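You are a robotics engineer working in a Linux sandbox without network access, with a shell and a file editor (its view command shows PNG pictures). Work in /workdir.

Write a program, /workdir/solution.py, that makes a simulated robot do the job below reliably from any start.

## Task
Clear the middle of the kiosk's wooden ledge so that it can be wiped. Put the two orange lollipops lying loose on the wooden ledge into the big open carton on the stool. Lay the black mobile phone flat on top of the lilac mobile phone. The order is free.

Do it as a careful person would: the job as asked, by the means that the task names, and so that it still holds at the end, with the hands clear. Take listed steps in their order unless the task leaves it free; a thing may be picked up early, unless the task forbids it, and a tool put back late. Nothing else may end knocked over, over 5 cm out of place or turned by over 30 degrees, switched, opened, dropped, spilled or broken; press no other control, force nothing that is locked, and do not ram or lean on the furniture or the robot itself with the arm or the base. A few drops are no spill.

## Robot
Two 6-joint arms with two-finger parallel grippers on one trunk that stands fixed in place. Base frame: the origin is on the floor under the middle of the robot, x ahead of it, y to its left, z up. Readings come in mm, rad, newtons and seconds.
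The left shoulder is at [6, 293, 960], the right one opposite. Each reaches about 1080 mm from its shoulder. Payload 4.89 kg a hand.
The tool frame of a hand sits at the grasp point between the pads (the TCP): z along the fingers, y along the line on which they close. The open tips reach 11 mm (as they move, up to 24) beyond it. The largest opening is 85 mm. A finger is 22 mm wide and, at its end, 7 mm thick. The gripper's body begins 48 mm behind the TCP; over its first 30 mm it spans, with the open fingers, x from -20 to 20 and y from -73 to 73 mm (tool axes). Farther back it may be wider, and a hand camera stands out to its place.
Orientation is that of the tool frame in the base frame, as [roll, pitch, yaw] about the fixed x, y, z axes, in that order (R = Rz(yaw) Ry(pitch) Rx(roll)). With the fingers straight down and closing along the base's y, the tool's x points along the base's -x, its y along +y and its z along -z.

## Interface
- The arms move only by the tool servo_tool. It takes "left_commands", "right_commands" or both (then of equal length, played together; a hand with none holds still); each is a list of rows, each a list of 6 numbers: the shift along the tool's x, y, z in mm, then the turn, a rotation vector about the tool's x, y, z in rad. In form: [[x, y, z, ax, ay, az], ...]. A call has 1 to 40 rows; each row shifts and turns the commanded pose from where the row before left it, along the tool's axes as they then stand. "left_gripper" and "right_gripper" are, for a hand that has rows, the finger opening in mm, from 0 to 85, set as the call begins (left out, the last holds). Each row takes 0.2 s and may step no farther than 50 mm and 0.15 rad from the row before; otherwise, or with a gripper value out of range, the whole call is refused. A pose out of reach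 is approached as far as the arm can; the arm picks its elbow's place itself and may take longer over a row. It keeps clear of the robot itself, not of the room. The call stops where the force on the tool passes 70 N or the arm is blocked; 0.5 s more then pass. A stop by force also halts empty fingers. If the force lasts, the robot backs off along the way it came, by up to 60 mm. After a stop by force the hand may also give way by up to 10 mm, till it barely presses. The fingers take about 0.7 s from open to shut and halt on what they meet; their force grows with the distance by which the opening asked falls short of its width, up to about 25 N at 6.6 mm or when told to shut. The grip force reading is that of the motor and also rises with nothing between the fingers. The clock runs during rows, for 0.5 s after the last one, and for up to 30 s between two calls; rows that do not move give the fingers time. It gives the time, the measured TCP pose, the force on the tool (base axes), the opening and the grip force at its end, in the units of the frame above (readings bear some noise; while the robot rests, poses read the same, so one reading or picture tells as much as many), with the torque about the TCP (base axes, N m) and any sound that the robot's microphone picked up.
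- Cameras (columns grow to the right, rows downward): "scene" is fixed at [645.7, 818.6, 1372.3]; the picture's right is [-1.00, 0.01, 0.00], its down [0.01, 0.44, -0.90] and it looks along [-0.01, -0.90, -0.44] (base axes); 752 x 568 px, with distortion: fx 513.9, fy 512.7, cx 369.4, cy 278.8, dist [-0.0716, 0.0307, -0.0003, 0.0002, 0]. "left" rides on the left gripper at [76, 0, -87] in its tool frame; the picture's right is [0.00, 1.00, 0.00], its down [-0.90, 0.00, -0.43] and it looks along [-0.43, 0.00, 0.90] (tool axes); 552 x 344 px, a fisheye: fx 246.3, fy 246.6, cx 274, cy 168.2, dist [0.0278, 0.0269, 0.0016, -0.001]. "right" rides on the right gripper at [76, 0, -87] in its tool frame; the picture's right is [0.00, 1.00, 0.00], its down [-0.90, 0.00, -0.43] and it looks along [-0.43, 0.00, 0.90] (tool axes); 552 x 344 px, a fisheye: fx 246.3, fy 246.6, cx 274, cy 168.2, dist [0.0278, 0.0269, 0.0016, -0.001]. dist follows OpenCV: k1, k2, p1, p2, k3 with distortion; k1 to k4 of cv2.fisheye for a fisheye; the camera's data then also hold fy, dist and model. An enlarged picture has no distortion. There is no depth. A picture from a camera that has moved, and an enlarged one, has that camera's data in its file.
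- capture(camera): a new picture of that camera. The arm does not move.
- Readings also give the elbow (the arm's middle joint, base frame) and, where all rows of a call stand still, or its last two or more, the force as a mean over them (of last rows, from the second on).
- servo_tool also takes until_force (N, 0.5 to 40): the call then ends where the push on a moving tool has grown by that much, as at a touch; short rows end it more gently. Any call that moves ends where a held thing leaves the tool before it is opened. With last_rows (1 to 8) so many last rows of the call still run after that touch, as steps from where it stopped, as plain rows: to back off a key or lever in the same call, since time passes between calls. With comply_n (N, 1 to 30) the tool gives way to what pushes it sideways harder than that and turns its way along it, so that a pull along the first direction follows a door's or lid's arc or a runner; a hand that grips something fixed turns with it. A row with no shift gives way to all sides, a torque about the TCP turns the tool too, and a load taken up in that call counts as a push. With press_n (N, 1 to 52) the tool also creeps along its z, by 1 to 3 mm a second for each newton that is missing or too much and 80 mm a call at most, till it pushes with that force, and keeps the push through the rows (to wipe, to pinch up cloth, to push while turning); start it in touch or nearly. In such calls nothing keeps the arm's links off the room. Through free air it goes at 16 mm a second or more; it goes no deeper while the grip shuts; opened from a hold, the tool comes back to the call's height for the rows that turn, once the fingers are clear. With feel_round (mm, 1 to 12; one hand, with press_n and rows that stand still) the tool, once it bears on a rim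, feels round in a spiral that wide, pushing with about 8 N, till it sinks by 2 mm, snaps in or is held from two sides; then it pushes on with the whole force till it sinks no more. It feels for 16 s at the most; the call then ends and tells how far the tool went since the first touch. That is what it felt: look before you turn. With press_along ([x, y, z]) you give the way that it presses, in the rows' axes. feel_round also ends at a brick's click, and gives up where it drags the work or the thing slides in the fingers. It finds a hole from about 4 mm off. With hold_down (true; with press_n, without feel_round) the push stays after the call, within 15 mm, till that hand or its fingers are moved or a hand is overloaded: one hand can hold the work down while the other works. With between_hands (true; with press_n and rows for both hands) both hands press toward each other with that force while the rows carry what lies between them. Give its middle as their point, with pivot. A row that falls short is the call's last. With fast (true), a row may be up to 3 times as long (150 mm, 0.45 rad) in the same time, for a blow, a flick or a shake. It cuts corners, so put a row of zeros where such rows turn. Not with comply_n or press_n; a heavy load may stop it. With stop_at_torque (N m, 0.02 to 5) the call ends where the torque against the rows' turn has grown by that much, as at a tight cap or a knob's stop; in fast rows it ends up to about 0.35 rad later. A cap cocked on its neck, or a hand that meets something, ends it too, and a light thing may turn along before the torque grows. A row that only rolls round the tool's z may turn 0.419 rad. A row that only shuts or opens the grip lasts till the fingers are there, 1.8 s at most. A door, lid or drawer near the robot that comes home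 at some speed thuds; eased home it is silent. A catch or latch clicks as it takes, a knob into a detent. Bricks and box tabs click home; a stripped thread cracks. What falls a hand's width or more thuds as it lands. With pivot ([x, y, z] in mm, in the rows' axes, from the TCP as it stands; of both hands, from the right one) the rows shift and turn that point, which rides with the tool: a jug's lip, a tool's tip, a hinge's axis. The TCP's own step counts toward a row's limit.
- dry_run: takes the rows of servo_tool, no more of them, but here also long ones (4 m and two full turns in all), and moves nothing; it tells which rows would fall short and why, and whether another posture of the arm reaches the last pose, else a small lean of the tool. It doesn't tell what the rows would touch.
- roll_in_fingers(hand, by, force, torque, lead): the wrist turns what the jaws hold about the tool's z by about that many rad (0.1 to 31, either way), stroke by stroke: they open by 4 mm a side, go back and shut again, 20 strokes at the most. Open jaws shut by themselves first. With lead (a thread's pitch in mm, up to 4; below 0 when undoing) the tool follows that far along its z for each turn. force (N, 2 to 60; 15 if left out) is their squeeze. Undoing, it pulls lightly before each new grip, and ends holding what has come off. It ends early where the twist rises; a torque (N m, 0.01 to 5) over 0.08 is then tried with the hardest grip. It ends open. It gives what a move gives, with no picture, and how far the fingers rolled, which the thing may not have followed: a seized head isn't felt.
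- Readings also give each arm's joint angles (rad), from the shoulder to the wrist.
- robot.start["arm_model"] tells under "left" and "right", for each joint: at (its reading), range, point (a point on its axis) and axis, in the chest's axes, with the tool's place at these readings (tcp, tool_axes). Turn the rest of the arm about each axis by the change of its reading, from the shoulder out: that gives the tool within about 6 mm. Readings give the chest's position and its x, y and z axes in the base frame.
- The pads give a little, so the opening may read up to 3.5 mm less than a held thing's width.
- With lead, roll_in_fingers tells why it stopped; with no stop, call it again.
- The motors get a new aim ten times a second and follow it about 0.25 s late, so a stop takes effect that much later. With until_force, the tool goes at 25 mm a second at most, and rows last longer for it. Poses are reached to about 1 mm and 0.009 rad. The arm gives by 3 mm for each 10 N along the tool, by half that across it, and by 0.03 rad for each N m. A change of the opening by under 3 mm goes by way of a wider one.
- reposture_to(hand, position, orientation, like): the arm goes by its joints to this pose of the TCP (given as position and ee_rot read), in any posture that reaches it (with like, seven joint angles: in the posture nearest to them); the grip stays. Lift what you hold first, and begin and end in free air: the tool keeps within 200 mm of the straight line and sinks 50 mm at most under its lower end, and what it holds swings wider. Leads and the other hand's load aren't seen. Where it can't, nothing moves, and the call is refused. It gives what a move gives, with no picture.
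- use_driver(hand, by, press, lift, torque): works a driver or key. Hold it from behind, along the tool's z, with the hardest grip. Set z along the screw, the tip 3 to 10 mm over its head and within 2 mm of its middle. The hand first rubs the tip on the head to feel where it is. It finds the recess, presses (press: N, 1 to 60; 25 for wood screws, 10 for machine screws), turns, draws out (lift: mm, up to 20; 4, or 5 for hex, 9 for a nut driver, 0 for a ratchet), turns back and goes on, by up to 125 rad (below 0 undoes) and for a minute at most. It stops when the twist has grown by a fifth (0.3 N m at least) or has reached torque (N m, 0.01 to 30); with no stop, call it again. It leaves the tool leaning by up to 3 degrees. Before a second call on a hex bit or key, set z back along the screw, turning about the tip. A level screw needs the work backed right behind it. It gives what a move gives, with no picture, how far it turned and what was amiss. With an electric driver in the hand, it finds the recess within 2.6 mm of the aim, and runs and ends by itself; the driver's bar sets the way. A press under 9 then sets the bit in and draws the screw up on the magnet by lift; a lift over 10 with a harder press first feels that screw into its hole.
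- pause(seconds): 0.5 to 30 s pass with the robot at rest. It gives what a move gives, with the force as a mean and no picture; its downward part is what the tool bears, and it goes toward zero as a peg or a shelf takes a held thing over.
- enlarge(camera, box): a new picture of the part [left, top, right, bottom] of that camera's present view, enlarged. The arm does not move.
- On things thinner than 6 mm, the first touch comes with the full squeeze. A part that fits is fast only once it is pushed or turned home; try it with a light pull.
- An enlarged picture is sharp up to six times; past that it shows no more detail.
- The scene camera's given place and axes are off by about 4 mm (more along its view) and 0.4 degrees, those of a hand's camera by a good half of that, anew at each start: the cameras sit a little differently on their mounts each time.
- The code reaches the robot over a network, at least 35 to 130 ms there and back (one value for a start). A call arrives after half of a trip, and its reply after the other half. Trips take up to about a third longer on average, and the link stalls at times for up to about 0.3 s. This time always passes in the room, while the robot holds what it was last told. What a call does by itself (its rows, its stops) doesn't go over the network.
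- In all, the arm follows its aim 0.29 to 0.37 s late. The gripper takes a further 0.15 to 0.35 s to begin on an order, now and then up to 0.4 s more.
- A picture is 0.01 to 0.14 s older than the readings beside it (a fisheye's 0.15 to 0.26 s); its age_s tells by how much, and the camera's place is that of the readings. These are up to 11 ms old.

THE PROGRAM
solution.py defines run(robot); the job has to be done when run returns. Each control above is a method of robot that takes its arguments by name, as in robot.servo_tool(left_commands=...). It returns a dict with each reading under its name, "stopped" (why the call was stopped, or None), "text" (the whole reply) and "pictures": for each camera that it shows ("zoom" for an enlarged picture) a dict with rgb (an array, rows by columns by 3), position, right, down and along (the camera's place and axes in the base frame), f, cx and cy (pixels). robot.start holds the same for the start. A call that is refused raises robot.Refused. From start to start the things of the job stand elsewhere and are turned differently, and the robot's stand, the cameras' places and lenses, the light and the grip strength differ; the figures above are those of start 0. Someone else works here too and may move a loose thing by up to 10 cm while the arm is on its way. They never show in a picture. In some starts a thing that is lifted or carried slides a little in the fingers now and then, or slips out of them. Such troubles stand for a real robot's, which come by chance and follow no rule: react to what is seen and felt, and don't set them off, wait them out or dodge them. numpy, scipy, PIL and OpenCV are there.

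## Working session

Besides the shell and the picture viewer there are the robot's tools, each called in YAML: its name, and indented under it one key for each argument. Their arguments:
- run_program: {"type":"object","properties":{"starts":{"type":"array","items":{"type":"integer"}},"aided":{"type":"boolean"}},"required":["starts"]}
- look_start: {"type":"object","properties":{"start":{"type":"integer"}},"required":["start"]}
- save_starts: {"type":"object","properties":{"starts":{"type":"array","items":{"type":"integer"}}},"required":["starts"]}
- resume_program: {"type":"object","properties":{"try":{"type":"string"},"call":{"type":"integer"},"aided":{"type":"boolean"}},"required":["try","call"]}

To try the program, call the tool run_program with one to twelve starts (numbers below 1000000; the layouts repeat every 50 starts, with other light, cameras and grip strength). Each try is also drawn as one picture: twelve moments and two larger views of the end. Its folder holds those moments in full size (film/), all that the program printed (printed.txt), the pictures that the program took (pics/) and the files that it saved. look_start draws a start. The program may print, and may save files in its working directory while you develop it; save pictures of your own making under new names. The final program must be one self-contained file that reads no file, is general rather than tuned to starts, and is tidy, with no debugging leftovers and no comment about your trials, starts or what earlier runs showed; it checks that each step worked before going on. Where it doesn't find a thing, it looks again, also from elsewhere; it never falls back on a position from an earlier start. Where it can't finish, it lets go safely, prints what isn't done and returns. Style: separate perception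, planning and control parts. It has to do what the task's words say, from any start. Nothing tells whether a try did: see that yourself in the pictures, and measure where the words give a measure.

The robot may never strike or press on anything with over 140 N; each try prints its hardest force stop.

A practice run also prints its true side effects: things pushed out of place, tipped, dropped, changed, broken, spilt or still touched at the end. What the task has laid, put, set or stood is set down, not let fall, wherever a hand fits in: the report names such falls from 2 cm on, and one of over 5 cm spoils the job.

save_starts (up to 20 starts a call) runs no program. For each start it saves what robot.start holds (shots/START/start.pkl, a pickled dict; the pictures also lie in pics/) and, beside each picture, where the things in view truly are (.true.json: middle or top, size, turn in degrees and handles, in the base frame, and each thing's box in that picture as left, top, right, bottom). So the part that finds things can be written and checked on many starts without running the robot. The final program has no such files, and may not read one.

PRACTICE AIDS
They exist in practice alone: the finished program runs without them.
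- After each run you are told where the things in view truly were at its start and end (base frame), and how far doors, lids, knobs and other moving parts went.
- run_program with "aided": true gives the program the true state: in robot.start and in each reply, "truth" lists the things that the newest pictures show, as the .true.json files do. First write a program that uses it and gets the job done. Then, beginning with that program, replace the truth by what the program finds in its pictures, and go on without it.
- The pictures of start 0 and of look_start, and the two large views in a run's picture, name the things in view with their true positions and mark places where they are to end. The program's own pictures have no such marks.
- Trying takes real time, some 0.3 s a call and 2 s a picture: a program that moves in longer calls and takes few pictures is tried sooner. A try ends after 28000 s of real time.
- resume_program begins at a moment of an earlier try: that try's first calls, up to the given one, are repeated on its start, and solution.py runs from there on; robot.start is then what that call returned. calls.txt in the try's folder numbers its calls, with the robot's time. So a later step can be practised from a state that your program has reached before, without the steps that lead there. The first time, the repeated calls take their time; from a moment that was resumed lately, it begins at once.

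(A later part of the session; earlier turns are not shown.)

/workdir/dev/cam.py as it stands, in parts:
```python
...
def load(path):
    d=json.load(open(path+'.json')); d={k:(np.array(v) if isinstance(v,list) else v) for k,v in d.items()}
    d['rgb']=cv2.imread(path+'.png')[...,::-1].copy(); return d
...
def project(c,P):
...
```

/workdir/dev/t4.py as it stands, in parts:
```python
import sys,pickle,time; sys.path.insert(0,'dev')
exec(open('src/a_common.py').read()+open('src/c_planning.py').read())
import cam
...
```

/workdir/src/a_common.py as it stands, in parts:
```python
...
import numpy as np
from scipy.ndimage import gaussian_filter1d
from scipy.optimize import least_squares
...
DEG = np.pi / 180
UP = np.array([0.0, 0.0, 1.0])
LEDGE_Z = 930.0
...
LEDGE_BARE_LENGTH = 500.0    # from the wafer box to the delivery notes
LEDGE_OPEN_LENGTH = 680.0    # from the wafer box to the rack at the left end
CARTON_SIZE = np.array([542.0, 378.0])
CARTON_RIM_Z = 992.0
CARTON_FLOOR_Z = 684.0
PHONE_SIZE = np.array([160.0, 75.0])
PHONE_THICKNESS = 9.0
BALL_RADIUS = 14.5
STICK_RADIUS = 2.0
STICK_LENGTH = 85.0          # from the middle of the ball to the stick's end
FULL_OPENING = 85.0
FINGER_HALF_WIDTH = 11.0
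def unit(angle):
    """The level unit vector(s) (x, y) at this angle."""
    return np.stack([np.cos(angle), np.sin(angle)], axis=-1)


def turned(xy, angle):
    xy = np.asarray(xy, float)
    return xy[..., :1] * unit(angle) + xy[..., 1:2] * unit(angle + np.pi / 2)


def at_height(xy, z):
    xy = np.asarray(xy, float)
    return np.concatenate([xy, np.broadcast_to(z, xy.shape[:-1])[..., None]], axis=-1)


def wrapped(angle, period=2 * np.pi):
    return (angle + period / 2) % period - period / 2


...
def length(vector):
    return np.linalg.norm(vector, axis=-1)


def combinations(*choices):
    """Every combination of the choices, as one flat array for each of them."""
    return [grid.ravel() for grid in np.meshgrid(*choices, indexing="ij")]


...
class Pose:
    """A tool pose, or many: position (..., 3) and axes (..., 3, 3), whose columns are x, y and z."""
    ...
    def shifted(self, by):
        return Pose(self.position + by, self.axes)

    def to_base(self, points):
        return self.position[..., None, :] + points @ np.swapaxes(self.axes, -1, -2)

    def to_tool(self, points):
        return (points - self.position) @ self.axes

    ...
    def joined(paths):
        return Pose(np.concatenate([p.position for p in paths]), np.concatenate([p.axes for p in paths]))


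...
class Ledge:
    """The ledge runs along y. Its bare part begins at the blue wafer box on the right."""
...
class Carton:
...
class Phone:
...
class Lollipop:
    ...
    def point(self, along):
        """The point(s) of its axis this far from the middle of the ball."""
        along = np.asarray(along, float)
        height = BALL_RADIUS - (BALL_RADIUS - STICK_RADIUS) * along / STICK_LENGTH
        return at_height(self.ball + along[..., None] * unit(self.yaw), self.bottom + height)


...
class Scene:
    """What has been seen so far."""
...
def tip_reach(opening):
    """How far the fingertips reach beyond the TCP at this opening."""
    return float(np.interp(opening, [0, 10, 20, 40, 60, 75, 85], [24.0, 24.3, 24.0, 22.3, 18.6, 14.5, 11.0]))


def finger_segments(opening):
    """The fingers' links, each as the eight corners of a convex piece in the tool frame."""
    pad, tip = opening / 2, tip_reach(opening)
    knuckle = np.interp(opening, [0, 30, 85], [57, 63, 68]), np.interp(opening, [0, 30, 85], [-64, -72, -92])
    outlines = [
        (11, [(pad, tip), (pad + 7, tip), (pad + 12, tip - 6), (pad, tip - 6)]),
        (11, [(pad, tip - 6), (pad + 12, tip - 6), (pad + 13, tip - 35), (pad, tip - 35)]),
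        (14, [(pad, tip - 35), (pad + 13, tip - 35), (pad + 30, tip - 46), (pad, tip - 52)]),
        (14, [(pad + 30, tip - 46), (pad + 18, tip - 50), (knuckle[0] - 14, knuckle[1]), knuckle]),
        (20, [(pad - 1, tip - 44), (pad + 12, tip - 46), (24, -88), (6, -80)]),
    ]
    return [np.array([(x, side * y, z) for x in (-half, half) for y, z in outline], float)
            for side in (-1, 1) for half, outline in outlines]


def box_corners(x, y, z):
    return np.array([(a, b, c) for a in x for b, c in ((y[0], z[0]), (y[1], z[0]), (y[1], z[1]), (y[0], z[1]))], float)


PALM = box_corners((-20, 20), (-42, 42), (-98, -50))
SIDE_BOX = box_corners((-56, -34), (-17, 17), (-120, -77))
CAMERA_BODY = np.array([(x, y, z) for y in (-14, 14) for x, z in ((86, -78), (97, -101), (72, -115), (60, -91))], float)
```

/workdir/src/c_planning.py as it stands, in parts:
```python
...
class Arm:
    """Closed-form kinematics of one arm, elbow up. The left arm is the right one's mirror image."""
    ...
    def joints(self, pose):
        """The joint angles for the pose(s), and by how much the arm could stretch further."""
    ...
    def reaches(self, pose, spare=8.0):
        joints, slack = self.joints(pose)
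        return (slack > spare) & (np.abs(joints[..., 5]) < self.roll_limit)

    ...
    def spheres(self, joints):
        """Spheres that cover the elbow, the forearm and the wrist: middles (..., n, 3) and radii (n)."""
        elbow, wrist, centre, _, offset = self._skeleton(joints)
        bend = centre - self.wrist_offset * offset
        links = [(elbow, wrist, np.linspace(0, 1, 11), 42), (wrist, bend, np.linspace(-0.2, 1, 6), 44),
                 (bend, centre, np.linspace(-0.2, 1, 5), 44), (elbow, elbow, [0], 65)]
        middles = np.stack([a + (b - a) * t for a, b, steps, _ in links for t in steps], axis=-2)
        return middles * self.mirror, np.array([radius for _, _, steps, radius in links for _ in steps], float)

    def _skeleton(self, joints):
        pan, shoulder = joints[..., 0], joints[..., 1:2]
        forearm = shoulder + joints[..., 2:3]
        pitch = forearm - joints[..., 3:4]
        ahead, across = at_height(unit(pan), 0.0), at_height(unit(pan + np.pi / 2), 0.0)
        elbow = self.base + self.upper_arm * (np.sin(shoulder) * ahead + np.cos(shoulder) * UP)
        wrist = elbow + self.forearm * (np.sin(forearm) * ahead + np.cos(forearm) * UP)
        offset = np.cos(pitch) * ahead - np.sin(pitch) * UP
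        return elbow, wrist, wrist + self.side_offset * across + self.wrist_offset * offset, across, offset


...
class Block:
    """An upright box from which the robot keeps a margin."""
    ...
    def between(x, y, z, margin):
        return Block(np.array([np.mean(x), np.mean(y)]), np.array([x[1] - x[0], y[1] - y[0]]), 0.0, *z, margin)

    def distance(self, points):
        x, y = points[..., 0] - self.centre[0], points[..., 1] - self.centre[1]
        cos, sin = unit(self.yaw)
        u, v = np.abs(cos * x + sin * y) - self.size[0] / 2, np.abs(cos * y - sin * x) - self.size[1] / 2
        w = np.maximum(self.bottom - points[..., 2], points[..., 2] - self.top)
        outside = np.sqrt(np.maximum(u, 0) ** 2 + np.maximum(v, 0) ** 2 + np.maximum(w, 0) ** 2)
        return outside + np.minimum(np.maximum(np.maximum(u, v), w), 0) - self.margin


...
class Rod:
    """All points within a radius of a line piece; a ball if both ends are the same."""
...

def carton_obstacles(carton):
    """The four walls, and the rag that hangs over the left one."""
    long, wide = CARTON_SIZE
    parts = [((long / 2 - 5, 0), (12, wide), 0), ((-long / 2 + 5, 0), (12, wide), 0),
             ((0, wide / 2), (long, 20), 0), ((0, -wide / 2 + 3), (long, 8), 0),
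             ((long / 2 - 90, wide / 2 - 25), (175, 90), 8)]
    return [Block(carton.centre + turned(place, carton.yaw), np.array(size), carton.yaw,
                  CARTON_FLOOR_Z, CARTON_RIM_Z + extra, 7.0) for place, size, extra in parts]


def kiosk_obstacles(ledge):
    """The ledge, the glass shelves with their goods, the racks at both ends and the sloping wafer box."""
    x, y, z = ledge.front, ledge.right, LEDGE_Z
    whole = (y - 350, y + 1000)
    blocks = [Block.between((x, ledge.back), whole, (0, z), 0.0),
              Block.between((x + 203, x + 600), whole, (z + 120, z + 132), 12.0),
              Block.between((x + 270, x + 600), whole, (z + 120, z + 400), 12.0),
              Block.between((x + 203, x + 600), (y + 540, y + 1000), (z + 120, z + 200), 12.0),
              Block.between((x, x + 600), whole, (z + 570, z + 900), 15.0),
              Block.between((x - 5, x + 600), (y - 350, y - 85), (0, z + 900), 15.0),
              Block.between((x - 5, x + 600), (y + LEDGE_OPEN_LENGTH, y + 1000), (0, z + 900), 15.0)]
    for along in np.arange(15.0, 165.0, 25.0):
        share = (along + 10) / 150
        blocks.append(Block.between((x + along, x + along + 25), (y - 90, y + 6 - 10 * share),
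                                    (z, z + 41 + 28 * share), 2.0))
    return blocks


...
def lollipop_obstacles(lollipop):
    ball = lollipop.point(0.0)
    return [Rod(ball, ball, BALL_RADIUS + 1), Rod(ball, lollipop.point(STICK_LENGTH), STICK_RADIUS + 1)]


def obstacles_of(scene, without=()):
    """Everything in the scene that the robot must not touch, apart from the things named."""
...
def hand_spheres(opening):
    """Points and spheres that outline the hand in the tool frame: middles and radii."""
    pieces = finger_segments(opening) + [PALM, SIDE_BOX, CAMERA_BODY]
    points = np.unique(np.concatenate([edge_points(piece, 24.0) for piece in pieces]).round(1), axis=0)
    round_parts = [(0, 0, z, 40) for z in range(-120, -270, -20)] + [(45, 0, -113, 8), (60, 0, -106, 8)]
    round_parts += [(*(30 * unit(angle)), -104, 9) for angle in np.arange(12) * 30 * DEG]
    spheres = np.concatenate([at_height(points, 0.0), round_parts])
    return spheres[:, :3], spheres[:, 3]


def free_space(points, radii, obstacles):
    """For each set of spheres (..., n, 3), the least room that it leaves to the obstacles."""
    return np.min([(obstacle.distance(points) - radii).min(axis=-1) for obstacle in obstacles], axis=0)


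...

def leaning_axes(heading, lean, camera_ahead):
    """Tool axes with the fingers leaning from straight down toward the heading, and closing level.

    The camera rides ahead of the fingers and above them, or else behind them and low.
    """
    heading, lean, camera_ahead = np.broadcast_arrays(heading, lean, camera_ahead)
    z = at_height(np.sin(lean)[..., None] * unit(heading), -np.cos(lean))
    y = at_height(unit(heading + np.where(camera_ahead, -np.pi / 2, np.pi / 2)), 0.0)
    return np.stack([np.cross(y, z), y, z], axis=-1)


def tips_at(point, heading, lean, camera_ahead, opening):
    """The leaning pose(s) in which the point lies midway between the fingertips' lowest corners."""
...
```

View /workdir/dev/a.jpg

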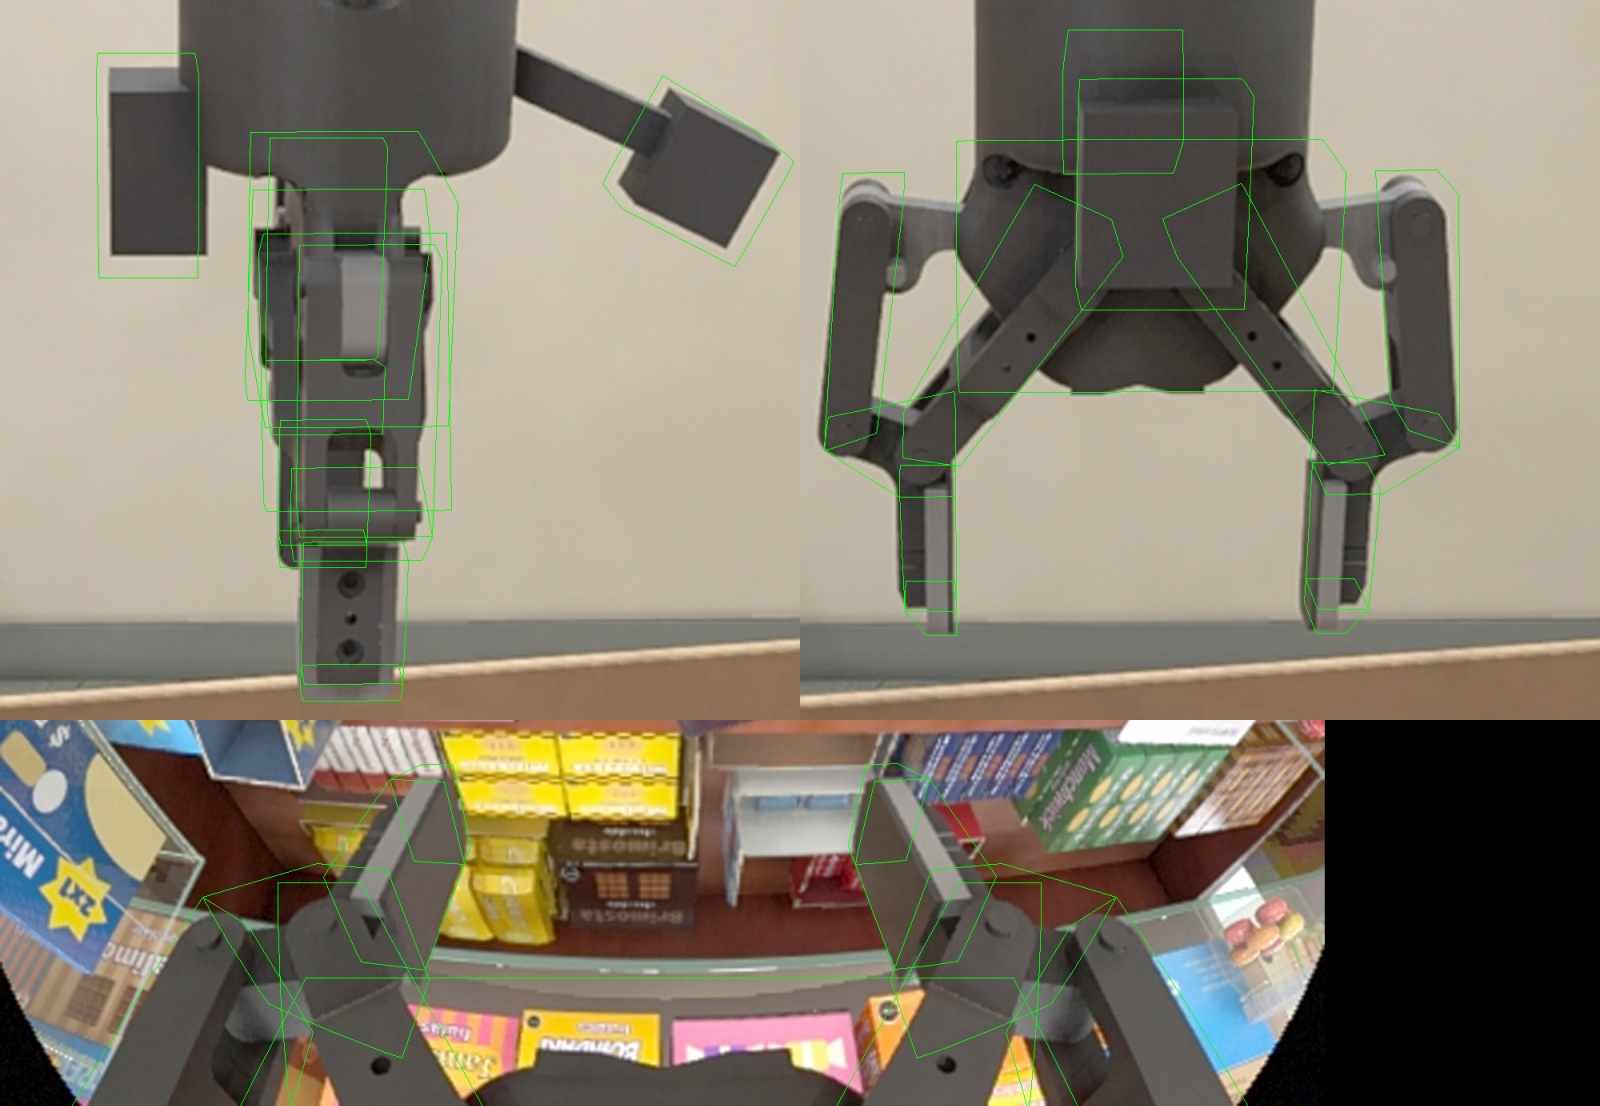

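```bash
cd /workdir; python3 - <<'E'
s=open('src/a_common.py').read()
a=s.index('    outlines = ['); b=s.index('    return [np.array([(x, side')
s=s[:a]+'''    outlines = [
        (11, [(pad, tip), (pad + 7, tip), (pad + 7, tip - 37), (pad, tip - 37)]),
        (8, [(pad + 7, tip - 6), (pad + 12, tip - 6), (pad + 13, tip - 37), (pad + 7, tip - 37)]),
        (11, [(pad + 13, tip - 37), (pad + 27, tip - 45), (pad + 30, tip - 50), (pad, tip - 52)]),
        (11, [(pad + 30, tip - 50), (pad + 18, tip - 50), (knuckle[0] - 14, knuckle[1]), knuckle]),
        (19, [(pad - 1, tip - 40), (pad + 12, tip - 41), (24, -88), (6, -80)]),
    ]
'''+s[b:]
s=s.replace("box_corners((-20, 20), (-42, 42), (-98, -50))","box_corners((-16, 16), (-42, 42), (-98, -50))")
s=s.replace("from scipy.ndimage import gaussian_filter1d","from scipy.ndimage import binary_erosion, distance_transform_edt, gaussian_filter1d")
open('src/a_common.py','w').write(s)
s=open('src/c_planning.py').read()
s=s.replace("(z + 570, z + 900)","(z + 550, z + 900)")
s=s.replace('''    for along in np.arange(15.0, 165.0, 25.0):
        share = (along + 10) / 150
        blocks.append(Block.between((x + along, x + along + 25), (y - 90, y + 6 - 10 * share),
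                                    (z, z + 41 + 28 * share), 2.0))
''','''    for share in np.arange(0.5, 6) / 6:
        middle = x + 15 + 150 * share
        blocks.append(Block.between((middle - 13, middle + 13), (y - 90, y + 5 - 10 * share),
                                    (z, z + 41 + 27 * share), 1.5))
''')
s=s.replace('''    def distance(self, points):
        x, y = points''','''    def bounds(self):
        half = np.abs(turned(self.size / 2 * [(1, 1), (1, -1)], self.yaw)).max(axis=0)
        return (at_height(self.centre - half, self.bottom) - self.margin,
                at_height(self.centre + half, self.top) + self.margin)

    def distance(self, points):
        x, y = points''')
s=s.replace('''    def distance(self, points):
        way =''','''    def bounds(self):
        return np.minimum(self.start, self.end) - self.radius, np.maximum(self.start, self.end) + self.radius

    def distance(self, points):
        way =''')
a=s.index('def free_space'); b=s.index('def leaning_axes')
s=s[:a]+'''AMPLE_ROOM = 25.0


def free_space(points, radii, obstacles):
    """For each set of spheres (sets, n, 3), the least room that it leaves to the obstacles, up to AMPLE_ROOM."""
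    room = np.full(len(points), AMPLE_ROOM)
    reach = (radii + AMPLE_ROOM)[:, None]
    lowest, highest = points.min(axis=0) - reach, points.max(axis=0) + reach
    for obstacle in obstacles:
        low, high = obstacle.bounds()
        near = np.all((highest > low) & (lowest < high), axis=1)
        if near.any():
            room = np.minimum(room, (obstacle.distance(points[:, near]) - radii[near]).min(axis=1))
    return room


def clearance(arm, poses, opening, obstacles, load=None, spare=6.0):
    """The room that arm, hand and load have at each pose: below 0 in a collision, -inf out of reach.

    A load is given as spheres in the tool frame, one (x, y, z, radius) a row.
    """
    room = np.full(len(poses), -np.inf)
    hand = hand_spheres(round(opening)) if load is None else np.concatenate([hand_spheres(round(opening)), load])
    reached = np.flatnonzero(arm.reaches(poses, spare))
    for first in range(0, len(reached), 150):
        some = reached[first:first + 150]
        links, link_radii = arm.spheres(arm.joints(poses[some])[0])
        points = np.concatenate([poses[some].to_base(hand[:, :3]), links], axis=-2)
        room[some] = free_space(points, np.concatenate([hand[:, 3], link_radii]), obstacles)
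    return room


'''+s[b:]
s=s.replace('''"""Points and spheres that outline the hand in the tool frame: middles and radii."""''','''"""Points and spheres that outline the hand in the tool frame, one (x, y, z, radius) a row."""''')
s=s.replace('''    spheres = np.concatenate([at_height(points, 0.0), round_parts])
    return spheres[:, :3], spheres[:, 3]
''','''    return np.concatenate([at_height(points, 0.0), round_parts])
''')
open('src/c_planning.py','w').write(s)
E
cat > src/d_plans.py <<'E'
# ---- Ways from pose to pose ----------------------------------------------------------

def straight_path(start, end, step=25.0, turn=0.1):
    """Poses from after the start up to the end, along a straight line."""
    spin = Rotation.from_matrix(start.axes.T @ end.axes).as_rotvec()
    count = int(max(length(end.position - start.position) / step, length(spin) / turn)) + 1
    shares = np.linspace(0, 1, count + 1)[1:, None]
    return Pose(start.position + shares * (end.position - start.position),
                start.axes @ Rotation.from_rotvec(shares * spin).as_matrix())


def joint_path(arm, start, end, step=25.0, turn=0.12):
    """Poses from after the start up to the end, with all joints turning evenly."""
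    first, last = arm.joints(start)[0], arm.joints(end)[0]
    probe = arm.pose(np.linspace(first, last, 21))
    shifts = length(np.diff(probe.position, axis=0))
    turns = Rotation.from_matrix(np.swapaxes(probe.axes[:-1], 1, 2) @ probe.axes[1:]).magnitude()
    count = int(20 * max(shifts.max() / step, turns.max() / turn)) + 1
    return arm.pose(np.linspace(first, last, count + 1)[1:])


def raised(arm, pose, rise, retreat=0.0):
    """The pose moved up, and toward the shoulder by the retreat or by as much more as the reach asks."""
    inward = at_height((arm.base * arm.mirror - pose.position)[:2], 0.0)
    for extra in np.arange(0.0, 200.0, 3.0):
        moved = pose.shifted(rise * UP + (retreat + extra) * inward / length(inward))
        if arm.joints(moved)[1] > 5.0:
            break
    return moved


def plan_route(arm, start, end, opening, obstacles, load=None):
    """A free way as a list of legs: direct, or else by rising and drawing back at one or both ends."""
    def room(path):
        return clearance(arm, path, opening, obstacles, load, spare=0.0)

    needed = min(2.0, np.maximum(room(Pose.joined([start[None], end[None]])), -8.0).min() - 0.7)
    detours = [(0, 0), (LEDGE_Z + 75, 0), (LEDGE_Z + 120, 0), (LEDGE_Z + 160, 0), (LEDGE_Z + 160, 60),
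               (LEDGE_Z + 200, 150)]
    for out, back in sorted(itertools.product(range(len(detours)), repeat=2), key=sum):
        leaving, arriving = detour_poses(arm, start, *detours[out]), detour_poses(arm, end, *detours[back])[::-1]

        def legs(step):
            return ([straight_path(a, b, step) for a, b in zip(leaving, leaving[1:])]
                    + [joint_path(arm, leaving[-1], arriving[0], step, 0.004 * step)]
                    + [straight_path(a, b, step) for a, b in zip(arriving, arriving[1:])])

        if all(room(Pose.joined(legs(step))).min() >= needed for step in (32.0, 6.0)):
            return legs(32.0)
    return None


def detour_poses(arm, pose, height, retreat):
    poses = [pose]
    if height > pose.position[2]:
        poses.append(raised(arm, pose, height - pose.position[2]))
    if retreat:
        poses.append(raised(arm, poses[-1], 0.0, retreat))
    return poses


def parking_pose(arm, now):
    """A high pose on the arm's own side, with the hand rolled as it is now."""
    roll = np.clip(arm.joints(now)[0][5], -2.8, 2.8)
    return arm.pose(np.array([-0.25, -0.15, 1.4, 1.25, np.pi / 2, roll]))


def plan_view(arm, now, place, obstacles, opening=FULL_OPENING):
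    """A pose, near in joint angles, whose camera is at or a little short of the place and looks down."""
    heading, lean, short = combinations(np.arange(-40, 41, 5) * DEG, np.array([25, 30, 36, 42]) * DEG,
                                        [0.0, 20.0, 40.0, 70.0, 100.0])
    axes = leaning_axes(heading, lean, True)
    poses = Pose(place - np.outer(short, (1, 0, 0)) - axes @ CAMERA_BODY.mean(axis=0), axes)
    roll = arm.joints(poses)[0][:, 5]
    cost = (short / 20 + lean / (8 * DEG) + np.abs(heading) / (20 * DEG) + np.abs(roll - arm.joints(now)[0][5])
            + 10 * (np.abs(roll) > arm.roll_limit - 4 * DEG))
    best = cheapest(cost, clearance(arm, poses, opening, obstacles, spare=12.0) > 10.0)
    return None if best is None else poses[best]


def cheapest(cost, allowed):
    """The index of the allowed choice with the least cost, or None."""
    return int(np.argmin(np.where(allowed, cost, np.inf))) if np.any(allowed) else None


def descent_room(arm, poses, opening, obstacles, rise, load=None):
    """The least room on the way straight down to each pose."""
    room = clearance(arm, poses, opening, obstacles, load)
    for height in np.linspace(rise, 0, int(rise / 40) + 1, endpoint=False):
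        free = room > 0
        room[free] = np.minimum(room[free],
                                clearance(arm, poses[free].shifted(height * UP), opening, obstacles, load, 4.0))
    return room


@dataclass
class Grasp:
    """Where the fingers close: at this pose, their tips just clear the support once they hold the thing."""
    arm: Arm
    pose: Pose
    opening: float           # on the way in
    width: float             # of the thing


TIP_GAP = 0.6                # between the closed fingertips and the support


def lowest_tip(axes, opening):
    """How far the lowest fingertip corner lies above the TCP (below 0: under it)."""
    return (tip_reach(opening) * axes[..., 2, 2] - FINGER_HALF_WIDTH * np.abs(axes[..., 2, 0])
            - (opening / 2 + 7) * np.abs(axes[..., 2, 1]))


# ---- Lollipops -----------------------------------------------------------------------

def plan_lollipop_grasp(arm, now, lollipop, scene):
    """The best grasp and its cost: round the ball where there is room, else on the stick next to it."""
    others = obstacles_of(scene, without=[lollipop])
    ball, stick = lollipop_obstacles(lollipop)
    holds = [(0.0, 2 * BALL_RADIUS, 46.0, np.arange(-30, 31, 15) * DEG, stick, 0.0)]
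    holds += [(along, 2 * STICK_RADIUS, 20.0, [0.0], ball, along / 10) for along in (32.0, 37.0, 43.0)]
    outward = np.arctan2(*(lollipop.ball - (arm.base * arm.mirror)[:2])[::-1])
    found = []
    for along, width, opening, skews, own_part, handicap in holds:
        heading, lean, skew, side = combinations(outward + np.arange(-45, 46, 15) * DEG, np.arange(0, 46, 4) * DEG,
                                                 skews, [-1.0, 1.0])
        z = leaning_axes(heading, lean, False)[..., 2]
        y = side[:, None] * np.cross(z, at_height(unit(lollipop.yaw + skew), 0.0))
        y /= length(y)[:, None]
        axes = np.stack([np.cross(y, z), y, z], axis=-1)
        spot = lollipop.point(along)
        advance = (lollipop.bottom + TIP_GAP - lowest_tip(axes, width) - spot[2]) / z[:, 2]
        poses = Pose(spot + advance[:, None] * z, axes)
        depth = tip_reach(width) + advance
        room = np.minimum(descent_room(arm, poses.shifted(5 * UP), opening, others, 40.0),
                          clearance(arm, poses, width, [own_part]) + 1.0)
        roll = arm.joints(poses)[0][:, 5]
        cost = (handicap - depth / 2 - np.minimum(room, 5.0) + lean / (15 * DEG) + np.abs(skew) / (30 * DEG)
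                + np.abs(roll - arm.joints(now)[0][5]) / 2 + 3 * (np.abs(roll) > arm.roll_limit - 5 * DEG))
        best = cheapest(cost, (room > 2.0) & (depth > 3.0))
        if best is not None:
            found.append((cost[best], Grasp(arm, poses[best], opening, width)))
    return min(found, key=lambda pair: pair[0], default=(np.inf, None))


def lollipop_load(lollipop, pose):
    """The held lollipop as spheres in the tool frame."""
    along = np.linspace(0, STICK_LENGTH, 8)
    return at_height(pose.to_tool(lollipop.point(along)), np.where(along > 0, STICK_RADIUS, BALL_RADIUS))


def plan_lollipop_drop(grasp, lollipop, scene, earlier):
    """The pose in which the held lollipop lies on the free half of the carton's floor, as it lay before."""
    arm, carton = grasp.arm, scene.carton
    along, across, turn = combinations(np.arange(70.0, 161.0, 22.5), np.arange(-80.0, 81.0, 20.0),
                                       np.arange(-60, 61, 15) * DEG)
    spin = Rotation.from_rotvec(np.outer(turn, UP)).as_matrix()
    middle = at_height(lollipop.point(25.0)[:2], lollipop.bottom)
    place = at_height(carton.centre + turned(np.stack([along, across], axis=-1), carton.yaw), CARTON_FLOOR_Z)
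    poses = Pose(place + spin @ (grasp.pose.position - middle), spin @ grasp.pose.axes)
    obstacles = carton_obstacles(carton) + [part for other in earlier for part in lollipop_obstacles(other)]
    room = descent_room(arm, poses, grasp.opening, obstacles, CARTON_RIM_Z - CARTON_FLOOR_Z + 30,
                        lollipop_load(lollipop, grasp.pose))
    roll = arm.joints(poses)[0][:, 5]
    cost = np.hypot(along - 100, across) / 40 + np.abs(roll - arm.joints(grasp.pose)[0][5]) * 2 - room / 4
    best = cheapest(cost, room > 3.0)
    return None if best is None else poses[best]


# ---- The phone -----------------------------------------------------------------------

PHONE_LEANS = np.arange(12, 43, 3) * DEG
PHONE_HOLD_BACK = 6.0        # the fingertips' low corners lie this far short of the phone's middle
PHONE_RELEASE_OPENING = 80.0
PHONE_LIFT = 24.0


@dataclass
class Laying:
    """A way to lay the held phone on the lilac one. The cost grows as the two are less in line."""
    lean: float
    camera_ahead: bool
    pose: Pose
    roll: float
    cost: float


def phone_outline(centre, yaw, bottom):
    """Points (..., n, 3) round the lower edge of phones that lie so."""
    corners = PHONE_SIZE / 2 * [(1, 1), (-1, 1), (-1, -1), (1, -1), (1, 1)]
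    ring = np.concatenate([np.linspace(a, b, 10, endpoint=False) for a, b in zip(corners, corners[1:])])
    return at_height(np.asarray(centre)[..., None, :] + turned(ring, np.asarray(yaw)[..., None]), bottom)


def holding_pose(centre, heading, bottom, lean, camera_ahead):
    """The pose(s) of a hand that holds a level phone by its long sides."""
    tips = at_height(centre - PHONE_HOLD_BACK * unit(heading), bottom + TIP_GAP)
    return tips_at(tips, heading, lean, camera_ahead, PHONE_SIZE[1] - 1)


def plan_layings(arm, scene, leans=PHONE_LEANS, sides=(False, True), error=None):
    """For each way of holding the phone, the best laying on either side of the wrist's dead angle.

    The error is the hand's true pose in the frame of a hand that holds the phone as planned.
    """
    lilac = scene.lilac
    obstacles = obstacles_of(scene, without=[scene.black, lilac])
    skews = np.array([0, 2, 4, 6, 9, 12, 16, 21, 27, 34, 42, 51, 62, 75, 90]) * DEG
    skew, aside = combinations(np.concatenate([skews, -skews[1:]]), [0.0, 3.0, 5.0, 7.0, 9.0, 11.0, 14.0])
    cost = np.abs(skew) / DEG + aside * 0.7
    skew, aside, cost = (values[np.argsort(cost)] for values in (skew, aside, cost))
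    heading = wrapped(lilac.yaw + skew - 15 * DEG, np.pi) + 15 * DEG
    centre = lilac.centre + np.outer(aside, (0, 1))
    outline = phone_outline(centre, heading, lilac.top + 1)
    fits = free_space(outline, np.zeros(outline.shape[1]), obstacles) > 2.0
    layings = []
    for lean, camera_ahead in itertools.product(leans, sides):
        poses = holding_pose(centre, heading, lilac.top, lean, camera_ahead)
        if error is not None:
            poses = Pose(poses.to_base(error.position[None])[:, 0], poses.axes @ error.axes)
        free = fits & (descent_room(arm, poses, PHONE_RELEASE_OPENING, obstacles, PHONE_LIFT - PHONE_THICKNESS) > 0)
        roll = arm.joints(poses)[0][:, 5]
        for branch in (roll < 0, roll >= 0):
            best = cheapest(cost, free & branch)
            if best is not None:
                layings.append(Laying(lean, camera_ahead, poses[best], roll[best], cost[best]))
    return sorted(layings, key=lambda laying: laying.cost + laying.lean / (8 * DEG))


def can_take(arm, centre, heading, bottom, laying, obstacles):
    """For phones that lie so: whether they can be taken up in the way that this laying needs."""
    poses = holding_pose(centre, heading, bottom, laying.lean, laying.camera_ahead)
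    possible = np.abs(arm.joints(poses)[0][:, 5] - laying.roll) < np.pi
    possible[possible] = descent_room(arm, poses[possible], FULL_OPENING, obstacles, PHONE_LIFT) > 0
    return possible


def plan_phone_grasp(arm, scene, layings):
    """A grasp of the black phone where it lies and the laying that goes with it, or None."""
    phone = scene.black
    beneath = [scene.lilac] if phone.bottom > LEDGE_Z else []
    obstacles = obstacles_of(scene, without=[phone] + beneath)
    headings = phone.yaw + np.array([0, np.pi])
    for laying in layings:
        for heading in headings[can_take(arm, phone.centre, headings, phone.bottom, laying, obstacles)]:
            pose = holding_pose(phone.centre, heading, phone.bottom, laying.lean, laying.camera_ahead)
            return Grasp(arm, pose, FULL_OPENING, PHONE_SIZE[1]), laying
    return None


@dataclass
class Stroke:
    """Both fingertips press on the phone and slide it over the ledge along this path."""
    arm: Arm
    opening: float
    path: Pose


# Fingertips that are closer together turn the phone less readily: (opening, mm of sliding for each degree).
STROKE_OPENINGS = ((85.0, 0.9), (65.0, 1.9), (45.0, 3.2))


class SlidePlanner:
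    """Plans strokes that bring the black phone to where it can be taken up."""

    GRID = np.array([8.0, 12.0, 5 * DEG])
    EFFORT = np.array([8.0, 12.0, 7.0])      # of one grid step in x, y and heading

    def __init__(self, taker, scene, layings):
        ledge = scene.ledge
        steps = (np.arange(ledge.front + 55, ledge.back - 54, self.GRID[0]),
                 np.arange(ledge.right + 60, ledge.right + LEDGE_BARE_LENGTH - 40, self.GRID[1]),
                 np.arange(-100 * DEG, 140 * DEG, self.GRID[2]))
        x, y, self.heading = combinations(*steps)
        self.centre = np.stack([x, y], axis=-1)
        self.obstacles = obstacles_of(scene, without=[scene.black])
        notes = Block.between((ledge.front, ledge.back), ledge.right + np.array([LEDGE_BARE_LENGTH, LEDGE_OPEN_LENGTH]),
                              (LEDGE_Z, LEDGE_Z + 12), 0.0)
        self.in_the_way = [part for part in self.obstacles if part.bounds()[1][2] > LEDGE_Z] + [notes]
        self.room = self._phone_room(self.centre, self.heading)
        takeable = np.zeros(len(x), bool)
        for laying in layings:
            open_cases = np.flatnonzero(~takeable & (self.room > 4.0))
            takeable[open_cases] = can_take(taker, self.centre[open_cases], self.heading[open_cases], LEDGE_Z,
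                                            laying, self.obstacles)
        takeable = takeable.reshape([len(values) for values in steps])
        self.possible = takeable.any()
        depth = distance_transform_edt(takeable, sampling=self.EFFORT)
        self.remaining = (distance_transform_edt(depth < min(11.0, depth.max()), sampling=self.EFFORT)
                          - np.minimum(depth, 20.0)).ravel()
        self.visited = []

    def _phone_room(self, centre, heading):
        outline = phone_outline(centre, heading, LEDGE_Z + 4)
        return free_space(outline, np.zeros(outline.shape[1]), self.in_the_way)

    def plan(self, arms, phone):
        """The stroke that leaves the least to do, or None. It shuns places that led nowhere before."""
        if not self.possible:
            return None
        travel, turn = length(self.centre - phone.centre), wrapped(self.heading - phone.yaw, np.pi)
        cost = self.remaining + 0.08 * travel
        for earlier in self.visited + [phone]:
            apart = np.hypot(length(self.centre - earlier.centre), 80 * wrapped(self.heading - earlier.yaw, np.pi))
            cost = cost + np.where(self.remaining > 0, np.maximum(0, 30 - apart), 0)
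        worth_trying = (self.room > 4.0) & (travel < 150) & (travel >= STROKE_OPENINGS[0][1] * np.abs(turn) / DEG)
        order = [end for end in np.argsort(cost) if worth_trying[end]]
        for arm in arms:
            presses = [(opening, need, self._presses(arm, phone, opening)) for opening, need in STROKE_OPENINGS]
            for end, (opening, need, starts) in itertools.product(order, presses):
                if len(starts) and travel[end] >= need * abs(turn[end]) / DEG:
                    path = self._stroke_path(arm, phone, self.centre[end], turn[end], opening, starts)
                    if path is not None:
                        return Stroke(arm, opening, path)
        return None

    def _presses(self, arm, phone, opening):
        """The free poses with both fingertips well on the phone's face, the most central and upright first."""
        outward = np.arctan2(*(phone.centre - (arm.base * arm.mirror)[:2])[::-1])
        short, lean, heading, camera_ahead = combinations(
            [0.0, 12.0, 24.0], np.arange(12, 53, 5) * DEG, outward + np.arange(-63, 64, 7) * DEG, [False, True])
        middle = phone.centre - short[:, None] * unit(heading)
        span = (opening / 2 + 3.5) * unit(heading + np.pi / 2)
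        tips = turned(np.stack([middle - span, middle + span]) - phone.centre, -phone.yaw)
        poses = tips_at(at_height(middle, phone.top), heading, lean, camera_ahead, opening)
        poses = poses[np.all(np.abs(tips) < PHONE_SIZE / 2 - 8, axis=(0, 2))]
        return poses[descent_room(arm, poses, opening, self.obstacles, 15.0) > 0]

    def _stroke_path(self, arm, phone, centre, turn, opening, starts):
        def carried(poses, share):
            spin = Rotation.from_rotvec(np.multiply.outer(share * turn, UP)).as_matrix()
            lever = poses.position - at_height(phone.centre, 0.0)
            middle = at_height(phone.centre + np.multiply.outer(share, centre - phone.centre), 0.0)
            return Pose(middle + (spin @ lever[..., None])[..., 0], spin @ poses.axes)

        starts = starts[arm.reaches(carried(starts, 1.0))]
        if not len(starts):
            return None
        shares = np.linspace(0, 1, int(max(length(centre - phone.centre) / 5, abs(turn) / 0.04)) + 2)
        room = self._phone_room(phone.centre + np.outer(shares, centre - phone.centre), phone.yaw + shares * turn)
        if room.min() < min(3.0, room[0] - 0.5):
            return None
        for index in np.flatnonzero(descent_room(arm, carried(starts, 1.0), opening, self.obstacles, 15.0) > 0):
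            path = carried(starts[index], shares)
            smooth = np.abs(np.diff(arm.joints(path)[0][:, 5])).max() < 1.0
            if smooth and clearance(arm, path, opening, self.obstacles).min() > 0:
                return path
        return None


E
python3 - <<'E'
s=open('/workdir/src/c_planning.py').read()
a=s.index('def carton_obstacles'); b=s.index('def kiosk_obstacles')
s=s[:a]+'''def carton_obstacles(carton):
    """The four walls, the rag that hangs over the left one, and the goods in the near half."""
    long, wide = CARTON_SIZE
    parts = [((long / 2 - 5, 0), (12, wide), 0), ((-long / 2 + 5, 0), (12, wide), 0),
             ((0, wide / 2 - 10), (long, 24), 0), ((0, -wide / 2 + 3), (long, 8), 0),
             ((long / 2 - 90, wide / 2 - 25), (175, 90), 8), ((-long / 4 - 5, 0), (long / 2 - 10, wide), -170)]
    return [Block(carton.centre + turned(place, carton.yaw), np.array(size), carton.yaw,
                  CARTON_FLOOR_Z, CARTON_RIM_Z + extra, 7.0) for place, size, extra in parts]


'''+s[b:]
open('/workdir/src/c_planning.py','w').write(s)
E
cat > dev/t5.py <<'E'
import sys,pickle,time,json; sys.path.insert(0,'dev')
exec(open('src/a_common.py').read()+open('src/c_planning.py').read()+open('src/d_plans.py').read())
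rng=np.random.default_rng(0)
for s in map(int,sys.argv[1:]):
    st=pickle.load(open(f'shots/{s}/start.pkl','rb')); R=Arm('right',st); L=Arm('left',st)
    t=json.load(open(f'shots/{s}/pics/000_scene.true.json'))['things']
    o=np.array(t[1]['top'][:2])-[634,36]
    ph=[Phone(np.array(x['centre'][:2]),wrapped((x['yaw']+90)*DEG,np.pi)) for x in t[3:5]]
    lo=[Lollipop(np.array(x['centre'][:2])-35*unit(x['yaw']*DEG),x['yaw']*DEG) for x in (t[0],t[2])]
    sc=Scene(Carton(np.array([542,44])+o,10*DEG),Ledge(850+o[0],-308+o[1]),ph[0],ph[1],lo)
    t0=time.time(); now=parking_pose(L,Pose(np.array(st['left_position']),Rotation.from_euler('xyz',st['left_ee_rot']).as_matrix())); out=f'{s} {o} '
    if s<6:
      while sc.lollipops:
        (c,g),l=min(((plan_lollipop_grasp(L,now,l,sc),l) for l in sc.lollipops),key=lambda x:x[0][0])
        d=plan_lollipop_drop(g,l,sc,[]); out+=f'[w{g.width} lean{np.degrees(np.arccos(-g.pose.axes[2,2])):.0f} drop{d.position.round()}]'
        sc.lollipops=[x for x in sc.lollipops if x is not l]
    sc.lollipops=[]
    lay=plan_layings(R,sc); best=min(l.cost for l in lay); lay=[l for l in lay if l.cost<=best+7]
    out+=f' best {best:.1f} n{len(lay)} t{time.time()-t0:.1f}'; sp=None
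    for k in range(8):
        out+=f' ({sc.black.centre[0]-o[0]:.0f},{sc.black.centre[1]-o[1]:.0f},{sc.black.yaw/DEG:.0f})'
        g=plan_phone_grasp(R,sc,lay)
        if g: out+=f' TAKE lean{g[1].lean/DEG:.0f} {g[1].camera_ahead} cost{g[1].cost:.1f}'; break
        sp=sp or SlidePlanner(R,sc,lay)
        k=sp.plan([R,L],sc.black); sp.visited.append(sc.black)
        if k is None: out+=' FAIL'; break
        a,b=k.path[0],k.path[-1]; turn=Rotation.from_matrix(b.axes@a.axes.T).as_rotvec()[2]
        c=b.to_base(a.to_tool(at_height(sc.black.centre,939))[None])[0,:2]
        out+=f' {k.arm.name[0]}{k.opening:.0f}/{np.degrees(np.arccos(-a.axes[2,2])):.0f}'
        sc.black=Phone(c+rng.normal(0,2,2),sc.black.yaw+turn*rng.uniform(.7,1))
    print(out,f't{time.time()-t0:.1f}',flush=True)
E
export OMP_NUM_THREADS=1; python3 dev/t5.py $(seq 0 14) > /tmp/o1 2>&1 & python3 dev/t5.py $(seq 15 29) > /tmp/o2 2>&1; wait; cat /tmp/o1 /tmp/o2
```

```text
Traceback (most recent call last):
  File "/workdir/dev/t5.py", line 15, in <module>
    d=plan_lollipop_drop(g,l,sc,[]); out+=f'[w{g.width} lean{np.degrees(np.arccos(-g.pose.axes[2,2])):.0f} drop{d.position.round()}]'
                                                                                                                ^^^^^^^^^^
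AttributeError: 'NoneType' object has no attribute 'position'
15 [50.  0.]  best 0.0 n12 t0.1 (922,-102,87) r85/27 (945,-104,71) r85/37 (937,-81,51) TAKE lean30 False cost4.0 t1.2
16 [50. 50.]  best 4.0 n16 t0.1 (956,-97,-74) r85/42 (924,-102,-101) r85/32 (942,-105,-114) r45/37 (940,-44,-129) TAKE lean36 False cost6.3 t1.6
17 [0. 0.]  best 0.0 n12 t0.1 (948,-81,7) r85/22 (952,-93,-3) TAKE lean18 True cost4.0 t0.7
18 [0. 0.]  best 0.0 n12 t0.1 (933,-45,75) TAKE lean24 False cost4.9 t0.1
19 [-50.   0.]  best 0.0 n12 t0.1 (942,-70,24) r85/12 (962,-66,35) TAKE lean18 False cost0.0 t0.7
20 [50.  0.]  best 0.0 n12 t0.1 (948,-89,-3) TAKE lean30 True cost4.0 t0.1
21 [0. 0.]  best 0.0 n27 t0.1 (954,-22,4) TAKE lean24 True cost2.0 t0.1
22 [0. 0.]  best 0.0 n12 t0.1 (971,-62,-87) r85/42 (956,-33,-117) TAKE lean30 False cost4.0 t0.6
23 [0. 0.]  best 0.0 n12 t0.1 (960,-46,-90) r85/37 (947,-20,-120) TAKE lean30 False cost4.0 t0.6
24 [0. 0.]  best 0.0 n15 t0.1 (945,-62,-13) r65/27 (983,-81,8) TAKE lean24 False cost0.0 t0.8
25 [ 0. 50.]  best 4.0 n16 t0.1 (939,-96,-7) TAKE lean30 True cost4.0 t0.1
26 [0. 0.]  best 0.0 n12 t0.1 (944,-96,33) TAKE lean18 False cost0.0 t0.1
27 [50. 50.]  best 0.0 n18 t0.1 (941,-49,-86) r85/37 (927,-104,-107) r45/37 (946,-32,-125) TAKE lean42 False cost3.5 t1.0
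28 [50.  0.]  best 0.0 n12 t0.1 (932,-62,73) r65/27 (944,-104,50) TAKE lean30 False cost4.0 t0.6
29 [ 0. 50.]  best 4.0 n16 t0.1 (972,-107,-78) r85/32 (948,-47,-32) r85/32 (972,-54,-14) TAKE lean36 True cost6.9 t0.8
```

```bash
cd /workdir; python3 - <<'E'
s=open('src/a_common.py').read()
s=s.replace("np.array([542.0, 378.0])","np.array([540.0, 330.0])")
open('src/a_common.py','w').write(s)
s=open('src/c_planning.py').read()
a=s.index('    parts = [((long / 2 - 5'); b=s.index('    return [Block(carton.centre')
s=s[:a]+'''    parts = [((long / 2 - 6, 0), (14, wide), 0), ((-long / 2 + 6, 0), (14, wide), 0),
             ((0, wide / 2), (long, 12), 0), ((0, -wide / 2), (long, 12), 0),
             ((long / 2 - 90, wide / 2), (175, 64), 8), ((-long / 4 - 5, 0), (long / 2 - 10, wide), -170)]
'''+s[b:]
a=s.index('        elbow, wrist, centre, _, offset = self._sk'); b=s.index('    def _skeleton')
s=s[:a]+'''        elbow, wrist, centre, across, offset = self._skeleton(joints)
        bend = centre - self.wrist_offset * offset
        links = [(elbow + 7 * across, wrist + 7 * across, 14, 41), (wrist - 13 * across, bend, 7, 41),
                 (bend - 13 * offset, centre, 6, 41), (elbow, elbow + 140 * across, 3, 62)]
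        spheres = [(a + (b - a) * share, radius) for a, b, count, radius in links for share in np.linspace(0, 1, count)]
        normal = np.cross(across, offset)
        for cos, sin in unit(np.arange(8) * 45 * DEG):
            spheres += [(wrist - 36 * across + 25 * (cos * offset + sin * normal), 16),
                        (bend - 42 * offset + 25 * (cos * across + sin * normal), 16)]
        middles, radii = zip(*spheres)
        return np.stack(middles, axis=-2) * self.mirror, np.array(radii, float)

'''+s[b:]
open('src/c_planning.py','w').write(s)
s=open('src/d_plans.py').read()
a=s.index('def plan_lollipop_drop'); b=s.index('# ---- The phone')
s=s[:a]+'''def plan_lollipop_laying(grasp, lollipop, carton, earlier):
    """The pose in which the held lollipop lies on the free half of the carton's floor.

    The wrist only just fits between the walls, so the lollipop may be turned and rolled to suit it.
    """
    arm, load = grasp.arm, lollipop_load(lollipop, grasp.pose)
    along, across, turn, roll = combinations(np.arange(50.0, 171.0, 20.0), np.arange(-90.0, 91.0, 10.0),
                                             np.arange(-45, 46, 15) * DEG, np.arange(-30, 31, 10) * DEG)
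    middle = lollipop.point(25.0)
    stick = (middle - lollipop.point(0.0)) / length(middle - lollipop.point(0.0))
    spin = (Rotation.from_rotvec(np.outer(turn, UP)) * Rotation.from_rotvec(np.outer(roll, stick))).as_matrix()
    place = at_height(carton.centre + turned(np.stack([along, across], axis=-1), carton.yaw),
                      CARTON_FLOOR_Z + middle[2] - lollipop.bottom)
    poses = Pose(place + spin @ (grasp.pose.position - middle), spin @ grasp.pose.axes)
    joints = arm.joints(poses)[0]
    walls = carton_obstacles(carton)
    wrist_room = free_space(*arm.spheres(joints), walls)
    cost = (np.hypot(along - 90, across) / 60 + np.abs(joints[:, 5] - arm.joints(grasp.pose)[0][5])
            + 2 * np.abs(roll) - wrist_room)
    obstacles = walls + [Rod(other.point(0.0), other.point(STICK_LENGTH), BALL_RADIUS) for other in earlier]
    for index in np.argsort(cost)[:np.count_nonzero(wrist_room > 0)]:
        room = descent_room(arm, poses[index][None], grasp.opening, obstacles, CARTON_RIM_Z - CARTON_FLOOR_Z, load)
        if room[0] > max(0.0, wrist_room[index] - 2):
            return poses[index]
    return None


'''+s[b:]
open('src/d_plans.py','w').write(s)
s=open('dev/t5.py').read()
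s=s.replace("np.array([542,44])","np.array([546,20])").replace("plan_lollipop_drop(g,l,sc,[])","plan_lollipop_laying(g,l,sc.carton,[])").replace("drop{d.position.round()}","drop{d.position.round()} z{d.axes[:,2].round(2)} {clearance(L,d[None],20,carton_obstacles(sc.carton)).round()}")
open('dev/t5.py','w').write(s)
E
cat > dev/t4.py <<'E'
import sys,pickle,time; sys.path.insert(0,'dev')
exec(open('src/a_common.py').read()+open('src/c_planning.py').read())
import cam
ims=[]
for run,sel,h in (('005_start5',0,'left'),('004_start1',5,'right')):
    e=pickle.load(open(f'runs/{run}/log.pkl','rb'))[sel]
    c=e[2]; r=e[4]; P=Pose(np.array(r[h+'_position']),Rotation.from_euler('xyz',r[h+'_ee_rot']).as_matrix())
    A=Arm(h,pickle.load(open('shots/0/start.pkl','rb')))
    k=3; im=cv2.resize((255*(c['rgb'][...,::-1]/255.)**0.8).astype(np.uint8),None,fx=k,fy=k,interpolation=cv2.INTER_CUBIC)
    m,rad=A.spheres(A.joints(P)[0]); hs=hand_spheres(85); m=np.vstack([m,P.to_base(hs[:,:3])]); rad=np.r_[rad,hs[:,3]]
    mask=np.zeros(im.shape[:2],np.uint8)
    for p,q in zip(m,rad):
        cv2.circle(mask,tuple(((cam.project(c,p)+.5)*k).astype(int).tolist()),int(q*k*c['f']/((p-c['position'])@c['along']))+1,1,-1)
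    cv2.drawContours(im,cv2.findContours(mask,0,1)[0],-1,(0,255,0))
    ims.append(im[:1100,600:1800])
cv2.imwrite('dev/a.jpg',cv2.resize(np.hstack(ims),None,fx=.6,fy=.6,interpolation=cv2.INTER_AREA))
E
python3 dev/t4.py; export OMP_NUM_THREADS=1; python3 dev/t5.py $(seq 0 14)
```

```text
0 [0. 0.] [w4.0 lean8 drop[671. -32. 710.] z[ 0.14  0.15 -0.98] [4.]][w29.0 lean4 drop[660. -25. 708.] z[ 0.03  0.18 -0.98] [3.]] best 0.0 n12 t0.7 (949,-109,20) TAKE lean18 False cost0.0 t0.7
1 [50. 50.] [w29.0 lean28 drop[728.  18. 718.] z[ 0.2   0.15 -0.97] [6.]][w29.0 lean12 drop[726.  38. 710.] z[ 0.16  0.22 -0.96] [3.]] best 4.0 n16 t0.8 (986,-83,-84) r85/47 (945,-104,-99) r45/37 (937,-33,-119) TAKE lean42 False cost7.7 t2.6
2 [0. 0.] [w4.0 lean8 drop[664.  16. 709.] z[ 0.06  0.34 -0.94] [2.]][w29.0 lean4 drop[660. -25. 708.] z[ 0.03  0.18 -0.98] [3.]] best 0.0 n12 t0.6 (910,-66,-76) r85/17 (940,-42,-105) TAKE lean30 False cost4.0 t1.2
3 [ 0. 50.] [w4.0 lean8 drop[686.  27. 709.] z[ 0.29  0.21 -0.93] [4.]][w29.0 lean0 drop[659.  53. 707.] z[ 0.18  0.29 -0.94] [7.]] best 4.0 n16 t0.7 (932,-55,-64) r65/22 (958,-117,-40) TAKE lean42 True cost9.7 t1.9
4 [50. 50.] [w29.0 lean28 drop[728.  18. 718.] z[ 0.2   0.15 -0.97] [6.]][w29.0 lean12 drop[726.  38. 710.] z[ 0.16  0.22 -0.96] [3.]] best 4.0 n16 t0.7 (951,-49,86) r65/42 (932,-116,53) TAKE lean30 False cost4.0 t1.3
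5 [-50.   0.] [w4.0 lean0 drop[634. -15. 708.] z[ 0.25  0.23 -0.94] [5.]][w29.0 lean0 drop[617. -35. 708.] z[ 0.09  0.15 -0.99] [3.]] best 0.0 n12 t0.7 (968,-103,85) TAKE lean18 False cost0.0 t0.7
6 [50.  0.]  best 0.0 n12 t0.1 (943,-88,-89) r65/32 (936,-21,-116) TAKE lean39 False cost6.3 t0.8
7 [ 0. 50.]  best 4.0 n16 t0.1 (963,-93,-69) r85/32 (954,-42,-31) r85/32 (972,-57,-12) TAKE lean36 True cost6.9 t0.9
8 [0. 0.]  best 0.0 n12 t0.1 (928,-89,-82) r85/17 (947,-56,-115) TAKE lean30 False cost4.0 t0.7
9 [50. 50.]  best 9.0 n4 t0.1 (972,-20,-2) r65/47 (959,-45,4) TAKE lean42 True cost9.0 t0.4
10 [0. 0.]  best 0.0 n12 t0.2 (911,-91,-78) r85/17 (935,-68,-105) TAKE lean24 False cost4.9 t0.8
11 [-50.  50.]  best 4.0 n16 t0.2 (946,-106,10) TAKE lean21 False cost4.9 t0.2
12 [50.  0.]  best 0.0 n12 t0.1 (944,-72,-59) r85/37 (946,-128,-28) r85/42 (968,-140,-1) TAKE lean30 False cost4.0 t0.8
13 [0. 0.]  best 0.0 n12 t0.2 (942,-35,-37) r85/22 (956,-59,-19) TAKE lean30 True cost4.0 t0.8
14 [50. 50.]  best 0.0 n17 t0.1 (978,9,0) r45/52 (972,-114,-0) TAKE lean36 True cost0.0 t0.6
```

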